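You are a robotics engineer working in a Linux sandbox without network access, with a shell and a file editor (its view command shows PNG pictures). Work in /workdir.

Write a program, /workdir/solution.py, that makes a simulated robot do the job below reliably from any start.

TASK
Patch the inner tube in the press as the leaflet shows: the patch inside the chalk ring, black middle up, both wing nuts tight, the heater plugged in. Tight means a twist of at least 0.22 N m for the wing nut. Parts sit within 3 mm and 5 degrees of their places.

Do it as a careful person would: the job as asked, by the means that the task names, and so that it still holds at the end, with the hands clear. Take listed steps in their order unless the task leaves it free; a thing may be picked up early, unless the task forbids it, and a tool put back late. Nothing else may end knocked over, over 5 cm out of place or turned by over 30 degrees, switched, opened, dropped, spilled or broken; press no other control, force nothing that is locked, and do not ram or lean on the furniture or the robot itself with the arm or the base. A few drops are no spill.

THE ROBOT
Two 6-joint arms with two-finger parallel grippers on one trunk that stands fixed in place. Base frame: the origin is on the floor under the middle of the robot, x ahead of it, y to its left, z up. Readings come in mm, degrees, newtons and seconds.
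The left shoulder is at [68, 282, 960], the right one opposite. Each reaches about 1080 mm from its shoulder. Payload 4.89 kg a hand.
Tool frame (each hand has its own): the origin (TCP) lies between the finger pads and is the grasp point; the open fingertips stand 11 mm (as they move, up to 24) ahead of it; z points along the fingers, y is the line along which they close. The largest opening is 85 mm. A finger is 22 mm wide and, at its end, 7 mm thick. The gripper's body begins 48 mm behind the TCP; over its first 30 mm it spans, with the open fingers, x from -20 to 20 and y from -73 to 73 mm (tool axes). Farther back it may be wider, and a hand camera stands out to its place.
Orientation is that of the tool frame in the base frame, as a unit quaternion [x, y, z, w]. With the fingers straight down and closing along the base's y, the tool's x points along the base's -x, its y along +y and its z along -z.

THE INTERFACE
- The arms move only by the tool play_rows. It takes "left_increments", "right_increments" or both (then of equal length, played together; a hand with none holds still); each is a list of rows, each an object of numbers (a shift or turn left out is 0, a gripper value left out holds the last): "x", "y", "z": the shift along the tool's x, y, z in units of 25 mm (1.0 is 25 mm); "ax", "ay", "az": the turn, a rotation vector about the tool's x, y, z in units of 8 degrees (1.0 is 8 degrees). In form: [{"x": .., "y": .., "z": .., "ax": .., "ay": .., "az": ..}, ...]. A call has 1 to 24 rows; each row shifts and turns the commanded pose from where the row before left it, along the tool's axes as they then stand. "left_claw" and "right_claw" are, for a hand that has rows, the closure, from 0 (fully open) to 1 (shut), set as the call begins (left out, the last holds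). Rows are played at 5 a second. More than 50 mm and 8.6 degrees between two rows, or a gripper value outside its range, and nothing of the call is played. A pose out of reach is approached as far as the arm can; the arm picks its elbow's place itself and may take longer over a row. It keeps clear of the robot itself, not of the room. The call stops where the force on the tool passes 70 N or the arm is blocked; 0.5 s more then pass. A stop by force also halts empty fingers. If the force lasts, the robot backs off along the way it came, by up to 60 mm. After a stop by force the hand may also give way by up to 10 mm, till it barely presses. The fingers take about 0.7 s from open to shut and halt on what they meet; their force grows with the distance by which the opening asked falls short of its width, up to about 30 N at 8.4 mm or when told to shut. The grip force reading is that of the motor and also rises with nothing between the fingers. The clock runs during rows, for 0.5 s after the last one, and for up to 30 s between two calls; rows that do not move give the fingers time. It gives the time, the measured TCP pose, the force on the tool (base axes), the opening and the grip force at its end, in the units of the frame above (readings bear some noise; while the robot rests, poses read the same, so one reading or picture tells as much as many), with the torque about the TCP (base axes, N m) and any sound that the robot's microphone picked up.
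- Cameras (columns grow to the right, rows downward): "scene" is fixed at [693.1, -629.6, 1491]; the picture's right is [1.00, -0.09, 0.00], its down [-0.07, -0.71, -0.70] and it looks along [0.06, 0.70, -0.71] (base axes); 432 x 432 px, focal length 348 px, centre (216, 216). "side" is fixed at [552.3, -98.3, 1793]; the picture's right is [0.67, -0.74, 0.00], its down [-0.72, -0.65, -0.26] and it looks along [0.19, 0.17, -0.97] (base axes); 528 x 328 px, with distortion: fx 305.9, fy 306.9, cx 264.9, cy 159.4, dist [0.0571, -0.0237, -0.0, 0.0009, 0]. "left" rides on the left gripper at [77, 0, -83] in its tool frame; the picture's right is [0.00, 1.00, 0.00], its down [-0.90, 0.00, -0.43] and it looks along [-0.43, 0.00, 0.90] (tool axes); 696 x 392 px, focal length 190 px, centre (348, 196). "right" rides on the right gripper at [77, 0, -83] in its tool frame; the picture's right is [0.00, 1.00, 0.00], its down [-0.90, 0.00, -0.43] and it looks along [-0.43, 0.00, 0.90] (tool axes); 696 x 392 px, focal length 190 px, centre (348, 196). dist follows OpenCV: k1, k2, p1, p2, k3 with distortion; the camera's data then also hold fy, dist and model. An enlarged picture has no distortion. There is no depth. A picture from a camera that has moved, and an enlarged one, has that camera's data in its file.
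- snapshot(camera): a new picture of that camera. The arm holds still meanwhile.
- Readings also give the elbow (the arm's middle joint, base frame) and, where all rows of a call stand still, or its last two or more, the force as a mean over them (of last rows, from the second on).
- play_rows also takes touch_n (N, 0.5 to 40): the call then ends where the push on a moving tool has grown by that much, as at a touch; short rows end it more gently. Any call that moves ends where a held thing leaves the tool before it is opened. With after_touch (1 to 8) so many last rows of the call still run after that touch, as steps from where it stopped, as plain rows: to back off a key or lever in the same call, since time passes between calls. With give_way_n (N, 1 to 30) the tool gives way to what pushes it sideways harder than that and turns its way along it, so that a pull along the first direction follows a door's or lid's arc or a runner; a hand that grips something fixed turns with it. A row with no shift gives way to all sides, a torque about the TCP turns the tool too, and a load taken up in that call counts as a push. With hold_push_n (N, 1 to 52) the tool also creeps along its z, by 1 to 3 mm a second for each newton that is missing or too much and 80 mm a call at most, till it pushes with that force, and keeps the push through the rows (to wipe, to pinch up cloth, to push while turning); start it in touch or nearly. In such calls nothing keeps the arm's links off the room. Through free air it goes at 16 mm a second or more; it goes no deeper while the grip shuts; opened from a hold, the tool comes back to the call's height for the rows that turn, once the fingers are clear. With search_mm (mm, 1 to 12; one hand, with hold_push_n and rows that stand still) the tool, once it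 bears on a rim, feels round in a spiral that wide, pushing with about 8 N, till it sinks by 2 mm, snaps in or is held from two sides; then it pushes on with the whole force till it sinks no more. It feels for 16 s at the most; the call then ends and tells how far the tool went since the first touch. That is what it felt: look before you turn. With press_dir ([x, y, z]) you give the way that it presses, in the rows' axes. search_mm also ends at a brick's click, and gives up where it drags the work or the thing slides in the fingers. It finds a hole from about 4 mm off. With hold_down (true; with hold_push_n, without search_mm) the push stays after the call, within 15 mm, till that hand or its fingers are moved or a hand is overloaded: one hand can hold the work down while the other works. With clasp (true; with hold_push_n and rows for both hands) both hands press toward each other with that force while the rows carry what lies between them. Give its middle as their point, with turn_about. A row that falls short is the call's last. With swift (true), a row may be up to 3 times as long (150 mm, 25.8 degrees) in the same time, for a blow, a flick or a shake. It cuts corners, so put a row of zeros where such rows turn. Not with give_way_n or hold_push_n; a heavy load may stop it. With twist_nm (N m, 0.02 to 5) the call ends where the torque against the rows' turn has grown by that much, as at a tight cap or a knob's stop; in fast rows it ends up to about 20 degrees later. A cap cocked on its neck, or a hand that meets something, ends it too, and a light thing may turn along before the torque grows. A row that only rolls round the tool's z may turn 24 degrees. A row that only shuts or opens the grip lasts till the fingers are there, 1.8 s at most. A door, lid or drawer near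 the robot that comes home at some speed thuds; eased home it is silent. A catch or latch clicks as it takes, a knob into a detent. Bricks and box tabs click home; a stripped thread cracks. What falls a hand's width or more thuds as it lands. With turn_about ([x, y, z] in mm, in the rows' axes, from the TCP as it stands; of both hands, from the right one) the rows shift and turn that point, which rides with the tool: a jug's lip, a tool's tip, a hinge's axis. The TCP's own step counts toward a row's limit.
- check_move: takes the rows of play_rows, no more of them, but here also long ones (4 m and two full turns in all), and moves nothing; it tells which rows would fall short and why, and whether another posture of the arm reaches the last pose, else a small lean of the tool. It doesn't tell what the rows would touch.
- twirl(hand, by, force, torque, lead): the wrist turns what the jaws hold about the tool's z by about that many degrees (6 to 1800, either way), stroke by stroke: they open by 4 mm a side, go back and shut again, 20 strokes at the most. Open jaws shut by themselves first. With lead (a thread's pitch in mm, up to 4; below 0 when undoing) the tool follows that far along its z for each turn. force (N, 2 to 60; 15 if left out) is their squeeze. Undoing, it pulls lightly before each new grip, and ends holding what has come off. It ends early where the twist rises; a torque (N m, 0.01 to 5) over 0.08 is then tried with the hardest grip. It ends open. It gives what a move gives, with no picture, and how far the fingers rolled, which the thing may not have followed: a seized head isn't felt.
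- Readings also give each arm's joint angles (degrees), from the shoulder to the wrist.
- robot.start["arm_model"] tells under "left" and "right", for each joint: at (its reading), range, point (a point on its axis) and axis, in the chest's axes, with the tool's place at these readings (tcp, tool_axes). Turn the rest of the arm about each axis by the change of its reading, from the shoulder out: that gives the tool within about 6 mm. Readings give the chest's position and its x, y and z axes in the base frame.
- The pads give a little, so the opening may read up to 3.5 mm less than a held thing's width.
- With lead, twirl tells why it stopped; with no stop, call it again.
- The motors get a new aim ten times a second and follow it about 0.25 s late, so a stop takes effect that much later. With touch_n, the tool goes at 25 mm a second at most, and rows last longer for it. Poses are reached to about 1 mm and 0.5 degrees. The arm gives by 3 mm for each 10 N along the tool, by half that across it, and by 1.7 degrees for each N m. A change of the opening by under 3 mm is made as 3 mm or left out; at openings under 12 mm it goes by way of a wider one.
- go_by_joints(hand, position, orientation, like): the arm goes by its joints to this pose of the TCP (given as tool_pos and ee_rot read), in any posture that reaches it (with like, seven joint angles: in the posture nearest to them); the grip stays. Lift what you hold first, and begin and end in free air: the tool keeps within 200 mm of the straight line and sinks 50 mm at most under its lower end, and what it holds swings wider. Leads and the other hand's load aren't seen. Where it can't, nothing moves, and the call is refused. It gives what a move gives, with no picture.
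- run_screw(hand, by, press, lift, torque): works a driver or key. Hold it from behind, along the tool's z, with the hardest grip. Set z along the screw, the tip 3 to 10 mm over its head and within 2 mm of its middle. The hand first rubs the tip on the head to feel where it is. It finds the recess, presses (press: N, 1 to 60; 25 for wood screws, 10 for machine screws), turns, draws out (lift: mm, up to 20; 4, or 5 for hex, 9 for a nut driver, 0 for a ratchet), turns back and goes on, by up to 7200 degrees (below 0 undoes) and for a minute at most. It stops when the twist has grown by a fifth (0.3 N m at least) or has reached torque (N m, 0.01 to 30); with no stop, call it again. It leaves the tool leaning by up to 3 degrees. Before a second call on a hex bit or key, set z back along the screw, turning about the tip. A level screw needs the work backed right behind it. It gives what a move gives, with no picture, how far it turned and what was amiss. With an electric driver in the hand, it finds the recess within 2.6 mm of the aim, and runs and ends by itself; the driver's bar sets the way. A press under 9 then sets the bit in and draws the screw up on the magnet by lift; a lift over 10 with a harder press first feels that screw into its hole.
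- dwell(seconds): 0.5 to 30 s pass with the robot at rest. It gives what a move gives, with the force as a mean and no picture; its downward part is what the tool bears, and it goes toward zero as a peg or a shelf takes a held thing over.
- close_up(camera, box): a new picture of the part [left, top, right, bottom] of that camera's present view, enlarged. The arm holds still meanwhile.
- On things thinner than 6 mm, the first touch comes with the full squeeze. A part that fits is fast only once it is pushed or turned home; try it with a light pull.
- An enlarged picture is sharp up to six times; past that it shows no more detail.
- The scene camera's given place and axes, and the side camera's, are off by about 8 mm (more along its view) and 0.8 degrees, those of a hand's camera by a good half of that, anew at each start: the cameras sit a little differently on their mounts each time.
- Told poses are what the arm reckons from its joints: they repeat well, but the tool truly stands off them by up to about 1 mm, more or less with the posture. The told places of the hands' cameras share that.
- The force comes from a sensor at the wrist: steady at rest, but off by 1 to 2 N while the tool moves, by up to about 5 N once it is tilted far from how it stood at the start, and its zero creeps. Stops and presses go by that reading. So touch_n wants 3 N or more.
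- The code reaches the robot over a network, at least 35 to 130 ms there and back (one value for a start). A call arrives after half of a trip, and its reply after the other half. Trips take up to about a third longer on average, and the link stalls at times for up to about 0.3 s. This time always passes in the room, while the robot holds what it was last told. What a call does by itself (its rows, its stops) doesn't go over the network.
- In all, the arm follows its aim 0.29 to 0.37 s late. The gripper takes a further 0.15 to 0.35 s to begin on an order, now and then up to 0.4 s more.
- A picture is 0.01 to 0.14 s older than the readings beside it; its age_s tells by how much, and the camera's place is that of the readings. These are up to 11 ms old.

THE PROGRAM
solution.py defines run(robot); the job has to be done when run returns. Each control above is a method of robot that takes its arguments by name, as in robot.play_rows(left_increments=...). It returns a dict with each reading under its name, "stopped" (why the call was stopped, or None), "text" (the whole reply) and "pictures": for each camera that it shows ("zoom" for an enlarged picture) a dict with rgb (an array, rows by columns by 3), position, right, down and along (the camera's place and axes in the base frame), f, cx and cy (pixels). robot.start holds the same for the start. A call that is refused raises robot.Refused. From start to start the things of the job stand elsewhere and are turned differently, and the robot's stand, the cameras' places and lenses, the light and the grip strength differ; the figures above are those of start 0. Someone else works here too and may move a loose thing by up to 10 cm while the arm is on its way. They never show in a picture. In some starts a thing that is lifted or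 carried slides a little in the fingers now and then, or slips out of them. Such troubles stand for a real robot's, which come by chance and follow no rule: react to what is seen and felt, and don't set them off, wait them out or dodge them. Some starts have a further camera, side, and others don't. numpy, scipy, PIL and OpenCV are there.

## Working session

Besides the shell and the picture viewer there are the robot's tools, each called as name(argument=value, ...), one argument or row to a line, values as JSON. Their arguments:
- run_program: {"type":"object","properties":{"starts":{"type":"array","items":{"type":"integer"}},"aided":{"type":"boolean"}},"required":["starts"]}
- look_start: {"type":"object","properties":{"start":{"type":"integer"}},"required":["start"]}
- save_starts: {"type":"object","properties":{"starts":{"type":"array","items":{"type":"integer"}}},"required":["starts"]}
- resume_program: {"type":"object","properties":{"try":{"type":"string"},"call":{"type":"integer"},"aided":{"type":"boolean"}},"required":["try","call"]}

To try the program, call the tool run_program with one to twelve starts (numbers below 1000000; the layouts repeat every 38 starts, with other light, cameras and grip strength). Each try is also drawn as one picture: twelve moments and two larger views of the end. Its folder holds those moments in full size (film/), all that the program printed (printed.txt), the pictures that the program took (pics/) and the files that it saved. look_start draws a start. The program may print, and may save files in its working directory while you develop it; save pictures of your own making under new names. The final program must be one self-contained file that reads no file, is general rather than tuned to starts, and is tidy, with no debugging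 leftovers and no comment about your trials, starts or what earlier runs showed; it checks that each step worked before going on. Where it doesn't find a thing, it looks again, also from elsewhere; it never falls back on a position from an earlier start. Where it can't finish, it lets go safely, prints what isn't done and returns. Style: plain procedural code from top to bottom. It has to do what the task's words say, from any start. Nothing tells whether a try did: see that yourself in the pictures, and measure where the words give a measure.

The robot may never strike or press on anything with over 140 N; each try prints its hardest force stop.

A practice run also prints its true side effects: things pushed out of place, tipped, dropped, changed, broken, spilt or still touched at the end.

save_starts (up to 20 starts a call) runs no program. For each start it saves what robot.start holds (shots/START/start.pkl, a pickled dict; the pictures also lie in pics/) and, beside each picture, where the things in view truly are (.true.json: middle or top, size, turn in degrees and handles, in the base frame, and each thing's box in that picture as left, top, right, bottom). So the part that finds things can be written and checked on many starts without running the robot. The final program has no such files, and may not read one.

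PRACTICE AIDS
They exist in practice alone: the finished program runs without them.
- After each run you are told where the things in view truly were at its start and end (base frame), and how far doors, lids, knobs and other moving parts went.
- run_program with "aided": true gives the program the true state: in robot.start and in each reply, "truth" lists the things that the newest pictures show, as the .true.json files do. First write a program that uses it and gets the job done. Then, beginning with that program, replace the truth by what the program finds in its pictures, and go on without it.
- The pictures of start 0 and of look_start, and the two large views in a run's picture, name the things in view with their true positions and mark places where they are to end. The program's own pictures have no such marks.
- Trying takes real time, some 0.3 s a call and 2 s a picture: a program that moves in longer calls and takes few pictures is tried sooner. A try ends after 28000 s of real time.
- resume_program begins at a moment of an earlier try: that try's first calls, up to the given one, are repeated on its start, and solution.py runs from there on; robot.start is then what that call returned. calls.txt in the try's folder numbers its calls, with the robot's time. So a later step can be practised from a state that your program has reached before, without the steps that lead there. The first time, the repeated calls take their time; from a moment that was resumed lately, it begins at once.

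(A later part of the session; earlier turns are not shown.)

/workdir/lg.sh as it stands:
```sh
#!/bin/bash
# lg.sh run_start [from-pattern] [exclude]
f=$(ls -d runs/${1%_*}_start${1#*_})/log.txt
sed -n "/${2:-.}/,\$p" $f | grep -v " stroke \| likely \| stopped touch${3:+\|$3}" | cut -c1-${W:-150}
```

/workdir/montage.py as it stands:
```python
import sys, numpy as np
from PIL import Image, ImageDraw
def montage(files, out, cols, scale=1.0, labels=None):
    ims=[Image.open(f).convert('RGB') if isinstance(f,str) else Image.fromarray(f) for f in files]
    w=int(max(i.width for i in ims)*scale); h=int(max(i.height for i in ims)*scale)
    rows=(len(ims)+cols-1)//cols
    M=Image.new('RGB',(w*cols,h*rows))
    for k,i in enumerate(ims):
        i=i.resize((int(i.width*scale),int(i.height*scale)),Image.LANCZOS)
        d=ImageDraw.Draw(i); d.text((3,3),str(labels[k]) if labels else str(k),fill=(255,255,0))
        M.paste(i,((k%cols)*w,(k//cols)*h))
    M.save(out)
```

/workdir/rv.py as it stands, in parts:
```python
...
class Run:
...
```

run_program(
  starts=[28,0,9,20,10,3,17,30],
  aided=true,
)

```text
start 28: the program ran to its end; ended at 183 s after 118 calls; force stops 0; side effects: none; picture: runs/025_start28/film.png
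truly, at the start (base frame, mm): rubber patch middle [538.0, 110.0, 761.0], turned -87.0 degrees; round mould plate middle [587.0, -30.0, 744.0], turned -20.0 degrees; heater block middle [567.0, 292.0, 762.0], turned -45.0 degrees; clamp bar middle [703.0, -272.0, 745.0], turned 19.0 degrees; wing nut middle [618.0, -151.0, 750.0], turned 5.0 degrees; wing nut middle [639.0, -101.0, 750.0], turned -95.0 degrees; heater plug middle [833.0, -61.0, 749.0], turned 84.0 degrees; blue plug middle [676.0, 538.0, 746.0], turned -90.0 degrees; patch rest middle [538.0, 110.0, 750.0], turned -87.0 degrees; blue plug middle [676.0, 584.0, 746.0], turned -90.0 degrees; blue lead middle [579.0, 561.0, 743.0]; orange plug middle [676.0, 636.0, 746.0], turned -90.0 degrees
truly, at the end (base frame, mm): rubber patch middle [689.0, 35.0, 781.0], turned -127.0 degrees; round mould plate middle [587.0, -30.0, 744.0], turned -20.0 degrees; heater block middle [567.0, 292.0, 762.0], turned -45.0 degrees; clamp bar middle [703.0, -272.0, 745.0], turned 19.0 degrees; wing nut middle [618.0, -151.0, 750.0], turned 5.0 degrees; wing nut middle [639.0, -101.0, 750.0], turned -95.0 degrees; heater plug middle [833.0, -61.0, 749.0], turned 84.0 degrees; blue lead middle [579.0, 561.0, 743.0]; blue plug middle [676.0, 538.0, 746.0], turned -90.0 degrees; orange lead middle [579.0, 659.0, 743.0]; blue plug middle [676.0, 584.0, 746.0], turned -90.0 degrees; orange plug middle [676.0, 636.0, 746.0], turned -90.0 degrees
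Stopped because the patch was not found. Not done: patch, plate, block, bar, wing nuts, plug

start 0: the program ran to its end; ended at 692 s after 423 calls; force stops 0; side effects: none; picture: runs/025_start0/film.png
truly, at the start (base frame, mm): rubber patch middle [625.0, 129.0, 761.0], turned -68.0 degrees; round mould plate middle [695.0, 226.0, 744.0], turned -110.0 degrees; heater block middle [655.0, 346.0, 762.0], turned -139.0 degrees; clamp bar middle [672.0, -249.0, 745.0], turned 61.0 degrees; wing nut middle [634.0, -76.0, 750.0], turned -149.0 degrees; wing nut middle [637.0, 67.0, 750.0], turned 177.0 degrees; heater plug middle [939.0, -129.0, 749.0], turned 91.0 degrees; patch rest middle [625.0, 129.0, 750.0], turned -68.0 degrees; blue lead middle [679.0, 511.0, 743.0]; blue plug middle [776.0, 488.0, 746.0], turned -90.0 degrees; blue plug middle [776.0, 534.0, 746.0], turned -90.0 degrees; orange lead middle [679.0, 609.0, 743.0]; orange plug middle [776.0, 586.0, 746.0], turned -90.0 degrees
truly, at the end (base frame, mm): rubber patch middle [794.0, -14.0, 782.0], turned -105.0 degrees; round mould plate middle [790.0, -15.0, 787.0], turned -152.0 degrees; heater block middle [790.0, -16.0, 813.0], turned -90.0 degrees; clamp bar middle [791.0, -15.0, 822.0], turned 90.0 degrees; wing nut middle [736.0, -15.0, 837.0], turned 37.0 degrees; wing nut middle [844.0, -15.0, 838.0], turned -28.0 degrees; heater plug middle [790.0, -16.0, 848.0], turned -1.0 degrees; blue lead middle [679.0, 511.0, 743.0]; orange lead middle [679.0, 609.0, 743.0]; blue plug middle [776.0, 488.0, 746.0], turned -90.0 degrees

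start 9: the program ran to its end; ended at 683 s after 445 calls; force stops 0; side effects: none; picture: runs/025_start9/film.png
truly, at the start (base frame, mm): rubber patch middle [613.0, 39.0, 761.0], turned -117.0 degrees; round mould plate middle [638.0, -78.0, 744.0], turned -4.0 degrees; heater block middle [668.0, 202.0, 762.0], turned 168.0 degrees; clamp bar middle [737.0, -324.0, 745.0], turned 155.0 degrees; wing nut middle [563.0, -114.0, 750.0], turned -161.0 degrees; wing nut middle [625.0, -278.0, 750.0], turned -158.0 degrees; heater plug middle [860.0, -193.0, 749.0], turned 90.0 degrees; patch rest middle [613.0, 39.0, 750.0], turned -117.0 degrees; blue lead middle [629.0, 461.0, 743.0]; blue plug middle [726.0, 438.0, 746.0], turned -90.0 degrees
truly, at the end (base frame, mm): rubber patch middle [740.0, -65.0, 781.0], turned -141.0 degrees; round mould plate middle [739.0, -65.0, 787.0], turned -11.0 degrees; heater block middle [739.0, -65.0, 813.0], turned 90.0 degrees; clamp bar middle [740.0, -65.0, 822.0], turned 90.0 degrees; wing nut middle [686.0, -65.0, 837.0], turned 158.0 degrees; wing nut middle [794.0, -65.0, 837.0], turned -178.0 degrees; heater plug middle [739.0, -65.0, 848.0], turned 0.0 degrees; blue lead middle [629.0, 461.0, 743.0]; orange lead middle [629.0, 559.0, 743.0]; blue plug middle [726.0, 438.0, 746.0], turned -90.0 degrees; blue plug middle [726.0, 484.0, 746.0], turned -90.0 degrees; orange plug middle [726.0, 536.0, 746.0], turned -90.0 degrees; orange plug middle [726.0, 582.0, 746.0], turned -90.0 degrees

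start 20: the program ran to its end; ended at 643 s after 404 calls; force stops 0; side effects: none; picture: runs/025_start20/film.png
truly, at the start (base frame, mm): rubber patch middle [587.0, 115.0, 761.0], turned -58.0 degrees; round mould plate middle [684.0, 71.0, 744.0], turned 0.0 degrees; heater block middle [660.0, 243.0, 762.0], turned -126.0 degrees; clamp bar middle [605.0, -115.0, 745.0], turned -27.0 degrees; wing nut middle [853.0, -267.0, 748.0], turned 32.0 degrees; wing nut middle [574.0, -319.0, 750.0], turned 70.0 degrees; heater plug middle [858.0, -195.0, 749.0], turned 87.0 degrees; patch rest middle [587.0, 115.0, 750.0], turned -58.0 degrees; blue lead middle [629.0, 461.0, 743.0]; blue plug middle [726.0, 438.0, 746.0], turned -90.0 degrees; blue plug middle [726.0, 484.0, 746.0], turned -90.0 degrees
truly, at the end (base frame, mm): rubber patch middle [739.0, -65.0, 782.0], turned -95.0 degrees; round mould plate middle [739.0, -66.0, 787.0], turned 9.0 degrees; heater block middle [741.0, -66.0, 813.0], turned -90.0 degrees; clamp bar middle [741.0, -64.0, 823.0], turned -90.0 degrees; wing nut middle [704.0, -168.0, 748.0], turned 19.0 degrees; wing nut middle [794.0, -65.0, 836.0], turned 171.0 degrees; heater plug middle [858.0, -195.0, 749.0], turned 87.0 degrees; blue lead middle [629.0, 461.0, 743.0]; orange lead middle [629.0, 559.0, 743.0]; blue plug middle [726.0, 438.0, 746.0], turned -90.0 degrees; blue plug middle [726.0, 484.0, 746.0], turned -90.0 degrees; orange plug middle [726.0, 536.0, 746.0], turned -90.0 degrees; orange plug middle [726.0, 582.0, 746.0], turned -90.0 degrees
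Stopped because the nut could not be picked up. Not done: wing nuts, plug

start 10: the program ran to its end; ended at 705 s after 432 calls; force stops 0; side effects: none; picture: runs/025_start10/film.png
truly, at the start (base frame, mm): rubber patch middle [675.0, 52.0, 761.0], turned -99.0 degrees; round mould plate middle [696.0, 260.0, 744.0], turned 14.0 degrees; heater block middle [696.0, 367.0, 762.0], turned 68.0 degrees; clamp bar middle [779.0, -171.0, 745.0], turned 51.0 degrees; wing nut middle [745.0, 171.0, 750.0], turned -79.0 degrees; wing nut middle [761.0, -66.0, 750.0], turned -168.0 degrees; heater plug middle [967.0, -79.0, 749.0], turned 88.0 degrees; patch rest middle [675.0, 52.0, 750.0], turned -99.0 degrees; blue lead middle [729.0, 561.0, 743.0]
truly, at the end (base frame, mm): rubber patch middle [840.0, 37.0, 781.0], turned -121.0 degrees; round mould plate middle [840.0, 35.0, 787.0], turned 19.0 degrees; heater block middle [840.0, 36.0, 813.0], turned 90.0 degrees; clamp bar middle [839.0, 36.0, 822.0], turned 90.0 degrees; wing nut middle [786.0, 35.0, 837.0], turned 104.0 degrees; wing nut middle [894.0, 35.0, 837.0], turned -142.0 degrees; heater plug middle [840.0, 36.0, 848.0], turned -1.0 degrees; blue lead middle [729.0, 561.0, 743.0]

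start 3: the program ran to its end; ended at 807 s after 502 calls; force stops 0; side effects: none; picture: runs/025_start3/film.png
truly, at the start (base frame, mm): rubber patch middle [722.0, 3.0, 761.0], turned -110.0 degrees; round mould plate middle [855.0, 58.0, 744.0], turned -97.0 degrees; heater block middle [796.0, 197.0, 762.0], turned 88.0 degrees; clamp bar middle [813.0, -342.0, 745.0], turned -108.0 degrees; wing nut middle [685.0, -134.0, 750.0], turned 133.0 degrees; wing nut middle [747.0, -84.0, 750.0], turned 46.0 degrees; heater plug middle [938.0, -246.0, 749.0], turned 84.0 degrees; blue lead middle [729.0, 411.0, 743.0]; patch rest middle [722.0, 3.0, 750.0], turned -110.0 degrees; blue plug middle [826.0, 388.0, 746.0], turned -90.0 degrees; blue plug middle [826.0, 434.0, 746.0], turned -90.0 degrees; orange lead middle [729.0, 509.0, 743.0]
truly, at the end (base frame, mm): rubber patch middle [840.0, -115.0, 781.0], turned -130.0 degrees; round mould plate middle [866.0, 81.0, 750.0], turned -81.0 degrees; heater block middle [796.0, 197.0, 762.0], turned 88.0 degrees; clamp bar middle [813.0, -342.0, 745.0], turned -108.0 degrees; wing nut middle [685.0, -134.0, 750.0], turned 133.0 degrees; wing nut middle [747.0, -84.0, 750.0], turned 46.0 degrees; heater plug middle [938.0, -246.0, 749.0], turned 84.0 degrees; blue lead middle [729.0, 411.0, 743.0]; orange lead middle [729.0, 509.0, 743.0]
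Stopped because the plate was not found. Not done: plate, block, bar, wing nuts, plug

start 17: the program ran to its end; ended at 337 s after 259 calls; force stops 0; side effects: none; picture: runs/025_start17/film.png
truly, at the start (base frame, mm): rubber patch middle [666.0, 31.0, 761.0], turned -100.0 degrees; round mould plate middle [695.0, 260.0, 744.0], turned 18.0 degrees; heater block middle [816.0, 305.0, 762.0], turned -81.0 degrees; clamp bar middle [977.0, -344.0, 745.0], turned 72.0 degrees; wing nut middle [811.0, -357.0, 750.0], turned -45.0 degrees; wing nut middle [675.0, -197.0, 750.0], turned -76.0 degrees; heater plug middle [961.0, -153.0, 749.0], turned 83.0 degrees; patch rest middle [666.0, 31.0, 750.0], turned -100.0 degrees
truly, at the end (base frame, mm): rubber patch middle [840.0, -14.0, 781.0], turned -119.0 degrees; round mould plate middle [840.0, -14.0, 787.0], turned 27.0 degrees; heater block middle [840.0, -15.0, 813.0], turned -90.0 degrees; clamp bar middle [977.0, -344.0, 745.0], turned 72.0 degrees; wing nut middle [811.0, -357.0, 750.0], turned -45.0 degrees; wing nut middle [675.0, -197.0, 750.0], turned -76.0 degrees; heater plug middle [961.0, -153.0, 749.0], turned 83.0 degrees; blue lead middle [729.0, 511.0, 743.0]; orange lead middle [729.0, 609.0, 743.0]
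Stopped because the bar could not be picked up. Not done: bar, wing nuts, plug

start 30: the program ran to its end; ended at 640 s after 398 calls; force stops 0; side effects: none; picture: runs/025_start30/film.png
truly, at the start (base frame, mm): rubber patch middle [741.0, 56.0, 761.0], turned -62.0 degrees; round mould plate middle [701.0, 93.0, 744.0], turned 140.0 degrees; heater block middle [733.0, 194.0, 762.0], turned 92.0 degrees; clamp bar middle [802.0, -321.0, 745.0], turned 114.0 degrees; wing nut middle [713.0, -161.0, 750.0], turned 164.0 degrees; wing nut middle [669.0, 111.0, 750.0], turned -95.0 degrees; heater plug middle [997.0, -200.0, 749.0], turned 83.0 degrees; patch rest middle [741.0, 56.0, 750.0], turned -62.0 degrees; blue lead middle [729.0, 461.0, 743.0]; blue plug middle [826.0, 438.0, 746.0], turned -90.0 degrees; blue plug middle [826.0, 484.0, 746.0], turned -90.0 degrees
truly, at the end (base frame, mm): rubber patch middle [839.0, -65.0, 782.0], turned -86.0 degrees; round mould plate middle [840.0, -65.0, 787.0], turned 157.0 degrees; heater block middle [841.0, -66.0, 813.0], turned 90.0 degrees; clamp bar middle [840.0, -65.0, 822.0], turned 90.0 degrees; wing nut middle [786.0, -65.0, 837.0], turned 36.0 degrees; wing nut middle [894.0, -65.0, 837.0], turned -95.0 degrees; heater plug middle [840.0, -66.0, 848.0], turned 0.0 degrees; blue lead middle [729.0, 461.0, 743.0]
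```

```bash
cd /workdir; echo == 28; ./lg.sh 025_28 "STEP patch" | head -14; echo == 0; ./lg.sh 025_0 "STEP patch" "inspect\|grasp\|hover\|push" | head -75
```

```text
== 28
46 #26 STEP patch
53 #29 inspect right ((0.94 patch [537.2 110.1 760.3] 8.05) (0.46 patch [544.7 110.8 740.3] -20.16))
53 #29 grasp patch ((0.36 30 54.00) (0.40 15 54.00) (0.41 45 54.00))
56 #31 hover patch 1.00 [537.0 110.0 760.3] [-0.22 -0.05 -0.00] 6.59
63 #37 gripped patch 39.70 [5.3] [0.31 0.18 -0.39] [-0.50 -0.10 0.10]
68 #40 held patch 1.00 39.70 [1.13 0.44 -1.47] [0.27 -0.52 -0.03]
72 #45   truth patch [-1.03 -1.22 2.21] yaw -126.00 tilt 1
74 #46 lowered patch [-0.36 0.42 -0.97] -1.00 [-1.00 -0.20 0.30]
78 #49 placed patch 1.00 [-1.24 0.40 -0.00]
78 #50   truth patch [-1.03 -0.22 -0.79] yaw -126.00 tilt 0
80 #52 hover patch 1.00 [688.7 35.6 780.3] [-0.10 -0.01 -0.00] 7.73
87 #58 gripped patch 37.10 [0.60] [-0.39 -0.60 2.01] [-1.00 -0.20 2.60]
92 #63 inspect right ((0.01 patch [621.3 -109.5 740.3] 0.00) (0.01 patch [654.3 -111.0 740.3] 0.00))
95 #65 inspect right ((0.09 patch [571.8 291.1 760.3] 0.00) (0.09 patch [577.8 292.6 740.3] 0.00))
== 0
48 #26 STEP patch
65 #36 gripped patch 39.20 [4.6] [0.20 -0.15 0.04] [0.70 -0.50 0.60]
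71 #39 held patch 1.00 39.20 [0.72 0.38 -1.86] [0.01 -0.63 -0.01]
75 #44   truth patch [-1.00 0.03 1.04] yaw -105.00 tilt 1
77 #45 lowered patch [-0.11 0.43 -1.36] -1.69 [0.50 -0.40 0.00]
80 #48 placed patch 1.00 [-0.64 0.17 -0.00]
80 #49   truth patch [-1.00 0.03 -0.96] yaw -104.00 tilt 0
80 #49 STEP plate
95 #59 gripped plate 53.60 [23.1] [-0.35 -0.07 1.09] [0.60 -0.60 0.90]
101 #62 held plate 0.50 53.60 [2.01 0.35 -2.24] [-0.08 -1.10 0.06]
102 #64   truth plate [-2.00 0.03 1.54] yaw -149.00 tilt 1
105 #65 lowered plate [0.75 0.05 -2.68] -4.60 [0.30 -0.30 1.30]
108 #68 placed plate 0.99 [-0.77 0.10 -0.00]
108 #69   truth plate [-1.00 0.03 -0.46] yaw -150.00 tilt 0
108 #69 STEP block
126 #77 gripped block 54.10 [29.7] [0.01 0.27 -0.77] [-0.80 0.00 0.20]
132 #80 held block 0.64 54.10 [0.87 0.21 -0.76] [-0.43 -0.47 -0.10]
136 #85   truth block [-1.92 -1.69 -0.02] yaw -91.00 tilt 1
139 #86 lowered block [-0.07 -0.53 26.2] -5.93 [0.20 -0.10 -3.5]
140 #88 held block 0.70 54.10 [-0.03 -0.23 0.21] [-0.29 -0.06 0.04]
143 #92   truth block [-2.22 -0.69 -0.02] yaw -90.00 tilt 1
145 #93 lowered block [0.08 0.07 36.8] -5.71 [-0.20 -0.10 -3.4]
146 #95 held block 0.65 54.10 [-0.09 0.07 0.02] [-0.25 -0.25 -0.02]
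148 #98   truth block [-0.92 -0.99 -0.02] yaw -90.00 tilt 1
151 #99 lowered block [-0.02 -0.14 28.3] -5.64 [-0.80 -0.70 -3.5]
152 #101 held block 0.69 54.10 [-0.00 -0.06 0.15] [0.16 0.27 0.01]
156 #106   truth block [-1.62 -0.69 0.98] yaw -90.00 tilt 1
161 #107 lowered block [0.49 -0.58 0.12] -5.53 [0.10 1.10 -1.50]
164 #110 placed block 0.70 [-1.28 -0.33 -0.00]
164 #111   truth block [-2.92 -0.69 -0.32] yaw -90.00 tilt 0
164 #111 STEP bar
185 #122 gripped bar 38.10 [29.5] [-0.22 0.32 -0.42] [0.70 -0.90 0.00]
190 #125 held bar 0.89 38.10 [0.39 0.00 -0.28] [-0.03 0.27 -0.17]
194 #130   truth bar [-1.00 -0.97 -0.16] yaw 90.00 tilt 0
198 #131 lowered bar [0.45 0.49 -0.48] -1.81 [0.70 -0.90 -1.50]
201 #134 placed bar 0.80 [0.45 0.95 -0.00]
201 #135   truth bar [-0.00 1.03 -0.46] yaw 90.00 tilt 0
201 #135 STEP wing nuts
214 #143 gripped nut 16.80 [29.9] [0.02 0.24 0.36] [0.70 -0.40 1.30]
219 #146 held nut 0.89 16.80 [-0.79 0.23 -0.03] [0.26 -0.91 0.31]
222 #149   truth nut [0.00 0.25 -0.56] yaw 180.00 tilt 1
223 #150 lowered nut [-0.03 0.17 1.88] -3.19 [0.10 -1.40 0.90]
224 #152 held nut 0.87 16.80 [0.10 0.17 -0.23] [0.14 0.09 0.04]
228 #157   truth nut [0.70 0.25 0.44] yaw -180.00 tilt 1
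230 #158 lowered nut [-0.48 -0.02 2.54] -3.44 [0.30 -0.90 0.90]
231 #160 held nut 0.89 16.80 [0.43 -0.37 0.01] [0.03 0.83 -0.16]
234 #163   truth nut [-1.00 -0.05 -0.56] yaw -180.00 tilt 1
235 #164 lowered nut [-0.06 -0.31 2.25] -3.60 [1.10 -1.60 1.10]
236 #166 held nut 0.89 16.80 [-0.01 0.41 0.27] [0.13 -0.35 0.13]
240 #171   truth nut [-0.70 0.25 -0.56] yaw -180.00 tilt 1
242 #172 lowered nut [0.77 0.04 0.12] -3.26 [2.40 0.30 -0.60]
343 #216 gripped nut 16.80 [29.8] [-0.39 0.11 -0.64] [1.00 -1.10 -0.10]
348 #219 held nut 0.89 16.80 [-0.14 0.13 -0.25] [0.10 -2.27 -0.11]
352 #224   truth nut [-1.00 -0.20 0.44] yaw -180.00 tilt 2
354 #225 lowered nut [-0.62 -0.27 -0.83] -2.17 [0.60 -1.00 1.60]
461 #275   truth nut [-1.00 -0.20 -0.46] yaw 141.00 tilt 0
473 #281   truth nut [-1.00 0.25 -0.46] yaw -139.00 tilt 0
525 #316 tighten -1 116.00 0.01 16.80 [-2.80 -0.60 -0.50] (-2 -2 -1 -1 7 7 3 19 6 6 4 13 32 4 14 -1 9 -3 4 7 8 -6 -1 11 2 14 6 32 15 4 30 40)
572 #346 tighten 1 76.00 0.01 16.80 [-0.60 -0.50 0.30] (15 14 14 14 14 14 19 18 11 10 8 11 16 15 15 15 21 26 28 31 30 32 31 37)
586 #354 tighten -1 6.00 0.04 16.80 [0.50 -4.8 1.00] (10 23 39)
589 #356 STEP plug
616 #370 gripped plug 17.90 [30.1] [-0.47 0.32 0.31] [-2.00 -0.90 0.00]
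628 #375 side (1.00 1.00 0.91 0.29 0.17) [-1.31 0.01 -0.46] [0.00 0.43 0.00]
632 #380   truth plug [1.00 0.53 0.54] yaw 0.00 tilt 1
636 #382 touched (0 7.50) [-0.17 7.2 -0.97]
637 #384 side (1.00 0.86 0.91 0.22 0.32) [0.03 0.01 0.02] [0.00 -0.16 0.00]
641 #389   truth plug [1.00 1.03 -0.46] yaw 0.00 tilt 1
645 #391 touched (0 0) [-0.41 0.21 -2.35]
669 #409   SOUND heard: snap
681 #417 relaxed 12.17 [1.70 2.50 14.3]
685 #420 side (1.00 0.78 0.78 0.26 0.28) [-2.43 -0.04 -1.49] [0.00 1.18 -0.00]
685 #421   truth plug [-1.00 -0.97 -0.46] yaw -1.00 tilt 0
```

```bash
cd /workdir && for s in 0 9 10 30 20; do echo == $s; python3 - $s <<'EOF'
import sys,re
L=open(f'/workdir/runs/025_start{sys.argv[1]}/log.txt').read().split('\n')
cur=None;out=[]
for l in L:
    m=re.match(r'\d+ #\d+ stroke (-?1) ([\d.]+) ([\d.]+) \[(.*?)\] \[(.*?)\]',l)
    if m:
        if m[1]!=cur: out.append('\n end %s:'%m[1]); cur=m[1]
        out.append('%.1f(%d)'%(float(m[2])/180,float(m[5].split()[2])*100))
    elif 'tighten' in l: out.append('\n'+l[:200])
print(' '.join(out))
print([ (float(m[1]),float(m[2].split()[2])) for l in L for m in [re.search(r'push (\S+) \[(.*?)\]',l)] if m])
EOF
done; python3 - <<'EOF'
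from rv import *
for tag in ('025_0','025_10'):
  R=Run(tag); last=None
  for m in R.meta:
    T=[(t['centre'],t['tilt']) for t in m['truth'] if 'rubber patch' in t['name']]
    if T and T!=last: print(tag,m['n'],T); last=T
EOF
```

```text
== 0

 end 1: 1.0(5) 2.0(5) 3.0(3) 4.0(2) 5.0(5) 6.0(4) 7.0(4) 8.0(4) 9.0(3) 10.0(3) 11.0(3) 
 end -1: 1.0(4) 2.0(2) 3.0(4) 4.0(4) 5.0(5) 6.0(5) 7.0(3) 8.0(3) 9.0(3) 10.0(4) 11.0(4) 12.0(5) 12.4(-4) 
 end 1: 11.9(-3) 
525 #316 tighten -1 116.00 0.01 16.80 [-2.80 -0.60 -0.50] (-2 -2 -1 -1 7 7 3 19 6 6 4 13 32 4 14 -1 9 -3 4 7 8 -6 -1 11 2 14 6 32 15 4 30 40) 
572 #346 tighten 1 76.00 0.01 16.80 [-0.60 -0.50 0.30] (15 14 14 14 14 14 19 18 11 10 8 11 16 15 15 15 21 26 28 31 30 32 31 37) 
586 #354 tighten -1 6.00 0.04 16.80 [0.50 -4.8 1.00] (10 23 39)
[(1.38, 0.9), (1.58, 3.4), (2.51, 3.8), (2.81, 5.0), (3.32, 6.9), (3.5, 7.2), (3.86, 8.8), (6.1, 7.7), (6.06, 9.0), (6.43, 11.9), (6.53, 12.4), (6.7, 13.7), (7.0, 15.3), (7.27, 16.7), (7.51, 18.0), (7.67, 19.7), (8.01, 21.0), (8.21, 22.2), (12.07, 18.0), (12.04, 19.1), (12.11, 22.6), (12.07, 23.9), (12.07, 25.7), (12.15, 27.3), (12.15, 29.4), (12.15, 31.3)]
== 9

 end 1: 1.0(5) 2.0(4) 3.0(5) 4.0(5) 5.0(4) 6.0(4) 7.0(4) 8.0(5) 9.0(6) 10.0(4) 11.0(4) 12.0(5) 
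 end -1: 1.0(4) 2.0(4) 3.0(4) 4.0(4) 5.0(5) 6.0(4) 7.0(3) 8.0(4) 9.0(4) 10.0(4) 11.0(4) 12.0(3) 12.2(-16) 
 end 1: 12.0(-12) 
555 #356 tighten -1 20.00 0.00 16.80 [1.00 0.40 0.70] (14 17 15 15 14 25 36) 
573 #368 tighten 1 20.00 -0.02 16.80 [2.00 0.00 0.60] (14 14 16 16 17 30 35) 
593 #383 tighten -1 18.00 -0.03 16.80 [2.60 0.10 -0.20] (21 15 16 15 12 35)
[(3.22, 0.8), (3.08, 3.2), (3.47, 4.5), (3.84, 5.6), (4.14, 6.1), (6.24, 5.1), (6.5, 6.9), (6.87, 8.5), (6.96, 8.8), (7.16, 9.9), (7.72, 12.1), (7.99, 13.2), (8.44, 15.1), (12.12, 11.0), (12.22, 12.8), (12.22, 14.8), (12.22, 18.1), (12.19, 19.9), (12.19, 22.1), (12.19, 23.8), (12.21, 25.4), (12.17, 27.0), (12.24, 30.8)]
== 10

 end 1: 1.0(3) 2.0(0) 3.0(1) 4.0(-1) 5.0(3) 6.0(3) 7.0(1) 8.0(0) 9.0(1) 10.0(-2) 11.0(1) 
 end -1: 1.0(3) 2.0(3) 3.0(4) 4.0(3) 5.0(2) 6.0(2) 7.0(2) 8.0(3) 9.0(4) 10.0(2) 11.0(4) 12.0(3) 12.4(-9) 
 end 1: 11.8(-8) 
548 #330 tighten -1 46.00 0.00 17.20 [1.30 -3.7 -0.10] (1 1 1 5 13 15 12 18 17 21 19 26 26 32 44) 
580 #349 tighten 1 32.00 -0.01 16.80 [0.80 -0.30 -0.50] (-1 1 2 9 18 24 25 26 28 24 28 32 34) 
602 #360 tighten -1 14.00 -0.01 16.80 [1.00 0.60 0.00] (0 1 3 1 34)
[(1.44, 0.9), (1.78, 1.9), (3.21, 3.7), (3.71, 4.9), (4.11, 6.1), (4.18, 6.9), (6.28, 6.0), (6.68, 6.5), (6.85, 8.4), (7.21, 8.8), (7.68, 10.1), (7.95, 12.9), (8.15, 14.7), (8.41, 16.4), (10.55, 14.2), (11.75, 15.1), (12.18, 12.3), (12.38, 16.8), (12.48, 16.8), (12.51, 19.4), (12.68, 24.6), (12.85, 25.5), (13.21, 26.2), (13.48, 22.6), (13.98, 23.8), (14.68, 26.0), (15.78, 25.8), (16.35, 29.4), (17.25, 30.3)]
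== 30

 end 1: 1.0(1) 2.0(3) 3.0(3) 4.0(3) 5.0(4) 6.0(4) 7.0(3) 8.0(4) 9.0(4) 10.0(1) 11.0(3) 
 end -1: 1.0(4) 2.0(3) 3.0(4) 4.0(3) 5.0(4) 6.0(1) 7.0(3) 8.0(1) 9.0(1) 10.0(2) 11.0(4) 12.0(3) 12.3(-7) 
 end 1: 11.6(-7) 
493 #295 tighten -1 120.00 -0.05 16.70 [-1.00 -0.80 -1.10] (22 18 17 16 16 22 23 23 0 2 7 9 9 6 14 15 8 4 0 3 10 18 13 7 14 14 10 16 25 27 26 27 24 26 24 30 60) 
510 #306 tighten 1 18.00 -0.01 16.70 [0.70 0.00 0.70] (16 17 15 14 14 37) 
531 #322 tighten -1 22.00 -0.02 16.70 [-0.10 -1.10 0.70] (11 15 12 13 11 15 46)
[(2.78, 1.3), (2.83, 2.4), (3.23, 3.8), (3.53, 5.5), (3.66, 5.5), (4.3, 7.3), (4.66, 8.8), (5.06, 9.7), (7.02, 8.5), (7.02, 10.7), (7.08, 12.3), (7.19, 13.0), (7.34, 14.9), (7.42, 16.3), (7.67, 17.5), (8.02, 19.7), (8.24, 21.2), (8.64, 23.1), (8.75, 24.6), (8.91, 26.0), (12.64, 21.4), (12.64, 24.2), (12.64, 26.5), (12.64, 27.7), (12.7, 29.3), (12.65, 30.8)]
== 20

 end 1: 1.0(3) 2.0(4) 3.0(5) 1.0(4) 2.0(5) 3.0(5) 4.0(5) 5.0(4) 6.0(4) 7.0(5) 8.0(5) 9.0(5) 10.0(12) 10.2(-7)
[]
025_0 2 [([625.0, 129.0, 761.0], 0)]
025_0 39 [([790.0, -15.0, 797.0], 0)]
025_0 48 [([790.0, -15.0, 781.0], 0)]
025_0 359 [([794.0, -14.0, 782.0], 0)]
025_10 2 [([675.0, 52.0, 761.0], 0)]
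025_10 39 [([840.0, 36.0, 797.0], 1)]
025_10 45 [([840.0, 35.0, 781.0], 0)]
025_10 364 [([840.0, 36.0, 781.0], 0)]
025_10 429 [([840.0, 37.0, 781.0], 0)]
```

```bash
cd /workdir && echo == 20; ./lg.sh 025_20 "STEP wing" "truth" | sed -n '7,26p'; echo == 3;  ./lg.sh 025_3 "STEP plate" "truth" | head -24; echo == 17;  ./lg.sh 025_17 "STEP bar" "truth" | head -9
```

```text
== 20
312 #238 lowered nut [-0.11 -0.42 -1.09] -3.75 [-0.20 0.40 1.80]
433 #290 inspect right ((0.49 fallen nut [854.7 -266.5 740.6] -61.66) (0.44 fallen nut [881.3 -275.6 740.6] 65.62))
435 #292 inspect right ((0.57 fallen nut [853.7 -266.7 740.6] -60.67) (0.43 fallen nut [878.8 -275.5 740.6] 57.93))
435 #292 grasp fallen nut ((1.50 180 52.00) (1.75 190 52.00) (1.84 170 52.00))
441 #294 hover fallen nut 0.53 [853.2 -266.9 740.6] [-0.52 -0.17 -0.00] 4.30
450 #300 gripped fallen nut 38.80 [28.3] [-0.15 -0.99 -0.35] [0.30 -0.10 1.10]
459 #302   SOUND heard: thud
459 #302 stopped stopped in row 9 (right hand): the held thing left the tool; the commanded pose is now the [656.1 -265.6 904.9] [-0.30 -0.80 1.70]
466 #306 inspect right ((0.49 fallen nut [702.4 -168.6 740.6] -68.59) (0.30 nut [699.9 -164.2 740.6] 46.11))
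468 #308 inspect right ((0.34 fallen nut [702.6 -168.2 740.6] -71.48) (0.30 fallen nut [673.9 -129.5 740.6] 20.25))
471 #310 inspect right ((0.31 fallen nut [606.3 110.1 740.6] 166.64) (0.31 fallen nut [591.5 134.3 740.6] -103.37))
475 #312 inspect right ((0.42 fallen nut [860.8 -199.6 740.6] 130.58) (0.36 nut [890.1 -274.9 740.6] -2.23))
490 #320 inspect right ((0.64 fallen nut [704.8 -168.6 740.6] -71.28) (0.29 fallen nut [716.9 -170.1 740.6] -125.20))
490 #320 grasp fallen nut ((9.32 170 52.00) (9.62 170 45.00) (11.90 180 52.00))
495 #322 hover fallen nut 0.53 [704.1 -167.5 740.6] [-0.62 1.09 0.00] 6.21
508 #330 inspect right ((0.65 fallen nut [705.0 -168.3 740.6] -72.76) (0.29 nut [700.0 -167.7 740.6] 57.42))
508 #330 grasp fallen nut ((12.17 190 52.00) (12.50 170 52.00) (12.76 190 45.00))
513 #332 hover fallen nut 0.34 [705.3 -169.4 740.6] [0.32 -1.09 0.00] 2.10
526 #340 inspect right ((0.65 fallen nut [705.2 -168.4 740.6] -72.14) (0.28 nut [700.5 -168.4 740.6] 54.41))
526 #340 grasp fallen nut ((12.71 170 52.00) (12.86 170 45.00) (15.51 180 52.00))
== 3
77 #47 STEP plate
80 #49 inspect right ((0.31 plate [800.9 1.43 740.5] -0.27) (0.26 plate [904.7 1.98 740.5] 0.05))
83 #51 inspect right ((0.33 plate [897.3 -244.0 740.5] -5.37) (0.26 plate [804.6 -291.0 740.5] 0.14))
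85 #53 inspect right ((0.40 plate [915.3 -319.6 740.5] -1.82) (0.31 plate [898.1 -233.6 740.5] 0.89))
100 #61 inspect right ((0.29 plate [799.9 1.11 740.5] 0.05) (0.28 plate [920.4 89.6 740.5] -0.49))
102 #63 inspect right ((0.37 plate [795.1 2.10 740.5] -0.14) (0.27 plate [803.5 31.5 740.5] -0.46))
104 #65 inspect right ((0.42 plate [983.0 -355.4 740.5] 1.25) (0.41 plate [915.6 -320.5 740.5] -9.71))
118 #73 inspect right ((0.34 plate [799.1 -234.1 740.5] 0.54) (0.31 plate [899.7 -233.8 740.5] -5.27))
120 #75 inspect right ((0.37 plate [895.6 -233.6 740.5] 0.35) (0.35 plate [915.3 -322.9 740.5] 0.28))
122 #77 inspect right ((0.29 plate [799.8 1.45 740.5] -0.20) (0.26 plate [904.2 2.22 740.5] 0.07))
139 #85 inspect right ((0.39 plate [974.9 -355.7 740.5] -6.91) (0.32 plate [917.7 -324.5 740.5] -6.32))
141 #87 inspect right ((0.35 plate [915.8 -321.6 740.5] 4.97) (0.32 plate [903.5 -234.8 740.5] -2.59))
143 #89 inspect right ((0.40 plate [894.8 -234.2 740.5] 1.20) (0.33 plate [915.2 -321.2 740.5] -3.23))
143 #89 grasp plate ((1.60 300 68.00) (1.61 300 61.00) (1.79 120 68.00))
147 #91 hover plate 0.22 [893.8 -232.7 740.5] [-1.03 1.51 -0.00] -0.41
157 #99 inspect right ((0.37 plate [917.5 -322.6 740.5] -1.62) (0.32 plate [898.3 -233.2 740.5] -0.18))
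159 #101 inspect right ((0.39 plate [895.3 -234.1 740.5] 0.36) (0.35 plate [915.4 -321.7 740.5] -3.58))
162 #103 inspect right ((0.33 plate [803.5 1.84 740.5] -0.10) (0.25 plate [805.2 30.6 740.5] -0.51))
164 #105 inspect right ((0.29 plate [799.6 1.49 740.5] -0.05) (0.28 plate [903.8 2.17 740.5] 0.18))
179 #113 inspect right ((0.36 plate [915.4 -321.2 740.5] -2.47) (0.32 plate [897.6 -233.6 740.5] -0.08))
182 #115 inspect right ((0.38 plate [795.4 1.57 740.5] 0.47) (0.23 plate [802.0 23.2 740.5] -0.15))
185 #117 inspect right ((0.40 plate [892.9 -234.5 740.5] -3.06) (0.35 plate [917.3 -322.4 740.5] 6.16))
198 #125 inspect right ((0.33 plate [899.9 -234.1 740.5] -7.13) (0.32 plate [799.2 -234.1 740.5] -1.05))
201 #127 inspect right ((0.29 plate [800.2 1.37 740.5] -0.31) (0.26 plate [904.6 2.05 740.5] -0.14))
== 17
215 #170 STEP bar
224 #173 inspect right ((0.78 bar [976.5 -343.6 740.6] 163.10) (0.40 bar [1020.7 -357.1 740.6] 162.74))
224 #173 grasp bar ((4.67 180 45.00) (4.70 180 52.00) (5.18 0 45.00))
227 #175 hover bar 0.69 [976.7 -343.9 740.6] [0.24 -0.26 0.00] -0.04
237 #183 inspect right ((0.77 bar [976.4 -343.6 740.6] 163.12) (0.40 bar [1020.8 -357.1 740.6] 162.68))
237 #183 grasp bar ((8.63 180 52.00) (8.88 180 45.00) (9.14 0 52.00))
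240 #185 hover bar 0.72 [976.6 -344.1 740.6] [0.18 -0.46 -0.00] -0.07
249 #193 inspect right ((0.78 bar [976.3 -343.6 740.6] 163.09) (0.40 bar [1020.6 -357.1 740.6] 162.77))
249 #193 grasp bar ((12.49 180 52.00) (12.80 180 45.00) (13.00 0 52.00))
```

```bash
cd /workdir && cat build.sh && wc -l p*.py dev.py && cat p1_core.py
```

```text
#!/bin/bash
# build.sh dev [extra.py] | final
cd /workdir
if [ "$1" = final ]; then cat p1_core.py p2_press.py p3_parts.py p4_fetch.py p5_job.py | grep -v '^ *note[_a-z]*(' > solution.py
else cat p1_core.py p2_press.py p3_parts.py p4_fetch.py p5_job.py dev.py $2 > solution.py; fi
python3 -m py_compile solution.py && python3 -m pyflakes solution.py 2>/dev/null | head; wc -l solution.py
  257 p1_core.py
  150 p2_press.py
  147 p3_parts.py
  295 p4_fetch.py
  334 p5_job.py
   47 dev.py
 1230 total
import cv2
import numpy as np
from scipy.optimize import least_squares
from scipy.spatial.transform import Rotation as Rot

HANDS = ("right", "left")
SIDE = {"left": 1.0, "right": -1.0}
UP = np.array([0.0, 0.0, 1.0])
FINGERS_DOWN = np.diag([-1.0, 1.0, -1.0])
WORKPLACE = np.array([770.0, -40.0, -180.0])  # middle of the first survey, from the chest

state = {}


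class Trouble(Exception):
    """A step could not be done."""


def vec(*values):
    return np.array(values, float)


def unit(v):
    return v / np.linalg.norm(v)


def wrap(angle, period=360.0):
    return (angle + period / 2) % period - period / 2


def heading(angle):
    return vec(np.cos(np.radians(angle)), np.sin(np.radians(angle)), 0.0)


def bearing(v):
    return float(np.degrees(np.arctan2(v[1], v[0])))


def turn(rotvec):
    return Rot.from_rotvec(np.radians(rotvec)).as_matrix()


# ---------------------------------------------------------------- arms

def attitude(yaw, lean=(0.0, 0.0)):
    """Tool axes with the fingers down, turned by yaw, then swung toward lean (degrees in x and y)."""
    return turn([lean[1], -lean[0], 0.0]) @ turn(UP * yaw) @ FINGERS_DOWN


def yaw_and_lean(axes):
    z = axes[:, 2]
    flat = np.hypot(z[0], z[1])
    lean = z[:2] / max(flat, 1e-9) * np.degrees(np.arctan2(flat, -z[2]))
    return bearing(-(turn([-lean[1], lean[0], 0.0]) @ axes)[:, 0]), lean


def shoulder(hand):
    return state["shoulder"][hand]


def arm_plane(hand, place, axes):
    """Bearing of the arm's plane, and the millimetres of reach to spare at a tool pose."""
    wrist = place - 242.0 * axes[:, 2] - shoulder(hand)
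    angle = bearing(wrist) + SIDE[hand] * np.degrees(np.arcsin(min(134.0 / np.hypot(*wrist[:2]), 1.0)))
    joint = wrist - 100.0 * unit(np.cross(axes[:, 2], heading(angle + 90)))
    return angle, 817.0 - np.hypot(joint @ heading(angle), joint[2])


def spare_reach(hand, place, axes):
    return arm_plane(hand, place, axes)[1]


def wrist_roll(hand, place, axes):
    return wrap(yaw_and_lean(axes)[0] - arm_plane(hand, place, axes)[0])


def leaning_out(hand, place, yaw):
    """Tool axes at this yaw with the least outward lean that reaches the place."""
    outward = unit((place - shoulder(hand))[:2])
    for lean in np.arange(0.0, 30.0, 0.5):
        if spare_reach(hand, place, attitude(yaw, lean * outward)) > 1.5:
            break
    return attitude(yaw, lean * outward)


def drawn_in(hand, place, axes):
    """The pose, drawn toward the shoulder as far as the arm's reach demands."""
    inward = unit((shoulder(hand) - place) * [1, 1, 0])
    for distance in range(0, 400, 2):
        if spare_reach(hand, place + distance * inward, axes) > 1.5:
            break
    return place + distance * inward, axes


def call(name, **arguments):
    reply = getattr(state["robot"], name)(**arguments)
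    state["readings"].update(reply)
    return reply


def reading(hand, name):
    return np.array(state["readings"][f"{hand}_{name}"], float)


def tool(hand):
    return reading(hand, "tool_pos"), Rot.from_quat(reading(hand, "ee_rot")).as_matrix()


def width(hand):
    return float(reading(hand, "gripper_width"))


def play(hand, rows, opening=None, **options):
    if opening is not None:
        options[hand + "_claw"] = float(np.clip(1.0 - opening / 85.0, 0.0, 1.0))
    return call("play_rows", **{hand + "_increments": rows}, **options)


def row(shift=(0, 0, 0), rotvec=(0, 0, 0)):
    values = np.r_[np.divide(shift, 25.0), np.divide(rotvec, 8.0)]
    return dict(zip(("x", "y", "z", "ax", "ay", "az"), map(float, values)))


def rows_through(hand, poses, step=45.0, swing=8.0):
    """Rows from the present pose through the given ones, turning the way the wrist's range allows."""
    def describe(place, axes):
        roll = wrist_roll(hand, place, axes)
        return np.r_[place, arm_plane(hand, place, axes)[0] + roll, yaw_and_lean(axes)[1]]

    place, axes = tool(hand)
    start, rows = describe(place, axes), []
    for pose in poses:
        change = describe(*pose) - start
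        count = int(max(1, np.ceil(np.linalg.norm(change[:3]) / step),
                        np.ceil((abs(change[3]) + np.linalg.norm(change[4:])) / swing)))
        for k in range(1, count + 1):
            at = start + change * k / count
            next_axes = attitude(at[3], at[4:])
            rows.append(row(axes.T @ (at[:3] - place), Rot.from_matrix(axes.T @ next_axes).as_rotvec(degrees=True)))
            place, axes = at[:3], next_axes
        start = start + change
    return rows


def follow(hand, poses, opening=None, step=45.0, rest=0, **options):
    """Move through the poses; returns why the arm stopped early, or None."""
    rows = rows_through(hand, poses, step) + [row()] * rest
    for first in range(0, len(rows), 24):
        stopped = play(hand, rows[first:first + 24], opening, **options)["stopped"]
        if stopped:
            note("stopped", "touch" if "changed by as much" in stopped else stopped[:90], tool(hand)[0], reading(hand, "wrist_force"))
            return stopped
    return None


def move(hand, place, axes=None, **options):
    return follow(hand, [(place, tool(hand)[1] if axes is None else axes)], **options)


def settle(hand, place, axes, **options):
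    """Go to a pose in free air and take out what error is left."""
    for _ in range(4):
        stopped = move(hand, place, axes, **options)
        here, now = tool(hand)
        if stopped or np.linalg.norm(here - place) < 0.45 and Rot.from_matrix(now.T @ axes).magnitude() < 0.005:
            break
    return stopped


def shift(hand, by, step=15.0, rest=0, **options):
    """Shift the commanded pose; unlike move, this is true under load as well."""
    count = int(np.clip(np.ceil(np.linalg.norm(by) / step), 1, 24 - rest))
    return play(hand, [row(tool(hand)[1].T @ by / count)] * count + [row()] * rest, **options)["stopped"]


def grip(hand, opening):
    play(hand, [row()], opening)
    return width(hand)


def travel(hand, place, axes, **options):
    """Go to a pose by way of a height that clears the press."""
    here, now = tool(hand)
    height = state["ring"][2] + 125.0
    stops = [drawn_in(hand, vec(p[0], p[1], height), a) for p, a in ((here, now), (place, axes)) if p[2] < height - 1]
    return follow(hand, stops + [(place, axes)], **options)


def park(hand):
    place = shoulder(hand) + vec(420.0, 30.0 * SIDE[hand], 120.0)
    if np.linalg.norm(tool(hand)[0] - place) > 20:
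        travel(hand, place, attitude(0.0))


# ---------------------------------------------------------------- cameras

def camera_of(hand, picture):
    """A hand picture with the camera's pose corrected for how it sits on its mount."""
    axes = np.stack([picture["right"], picture["down"], picture["along"]], 1)
    view = dict(rgb=(picture["rgb"] / state["grey"][hand]).astype(np.float32),
                f=picture["f"], centre=vec(picture["cx"], picture["cy"]),
                told=(np.array(picture["position"], float), Rot.from_matrix(axes).as_matrix()))
    return remounted(view, state["mount"][hand])


def remounted(view, mount):
    place, axes = view["told"]
    return dict(view, place=place + axes @ mount[:3], axes=axes @ turn(mount[3:6]))


def project(view, points):
    local = (points - view["place"]) @ view["axes"]
    return view["centre"] + view["f"] * local[..., :2] / np.maximum(local[..., 2:], 1.0)


def sample(image, pixels, outside=cv2.BORDER_CONSTANT):
    pixels = np.clip(pixels - 0.5, -9999, 9999).astype(np.float32)
    return cv2.remap(image, pixels[..., 0], pixels[..., 1], cv2.INTER_LINEAR, borderMode=outside)


def top_view(view, middle, half, grain):
    """The picture as a map of the level plane through middle; rows run along x, columns along y."""
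    half = np.broadcast_to(half, 2)
    xs, ys = (middle[k] + np.arange(-half[k], half[k] + grain / 2, grain) for k in (0, 1))
    points = np.stack(np.broadcast_arrays(xs[:, None], ys[None, :], middle[2]), -1)
    return sample(view["rgb"], project(view, points)), points


def ring_points(radius, count=48, start=0.0, stop=360.0):
    angles = np.radians(np.linspace(start, stop, count, endpoint=False))
    return radius * np.stack([np.cos(angles), np.sin(angles), 0 * angles], -1)


def look(hand, points, most=6.0):
    """An enlarged picture that takes in the given points."""
    place, axes = tool(hand)
    mount = state["camera"][hand]
    whole = remounted(dict(mount, told=(place + axes @ mount["place"], axes @ mount["axes"])), state["mount"][hand])
    pixels = project(whole, np.reshape(points, (-1, 3)))
    frame = 2 * mount["centre"]
    low, high = np.clip(pixels.min(0), 0, frame), np.clip(pixels.max(0), 0, frame)
    half = frame / 2 * np.clip(((high - low + 4) / frame).max(), 1 / most, 0.9)
    middle = np.clip((low + high) / 2, half, frame - half)
    box = [int(round(v)) for v in np.r_[middle - half, middle + half]]
    return camera_of(hand, call("close_up", camera=hand, box=box)["pictures"]["zoom"])


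def begin(robot):
    state.update(robot=robot, readings=dict(robot.start), shoulder={}, camera={}, press={}, done=[], nuts=[], missed=[],
                 mount={hand: np.zeros(6) for hand in HANDS}, grey={hand: np.ones(3) for hand in HANDS},
                 ring=np.add(robot.start["chest position"], WORKPLACE))
    for hand in HANDS:
        state["shoulder"][hand] = np.add(robot.start["chest position"], robot.start["arm_model"][hand]["point"][0])
        place, axes = tool(hand)
        view = camera_of(hand, robot.start["pictures"][hand])
        state["camera"][hand] = dict(f=view["f"], centre=view["centre"],
                                     place=axes.T @ (view["place"] - place), axes=axes.T @ view["axes"])
```

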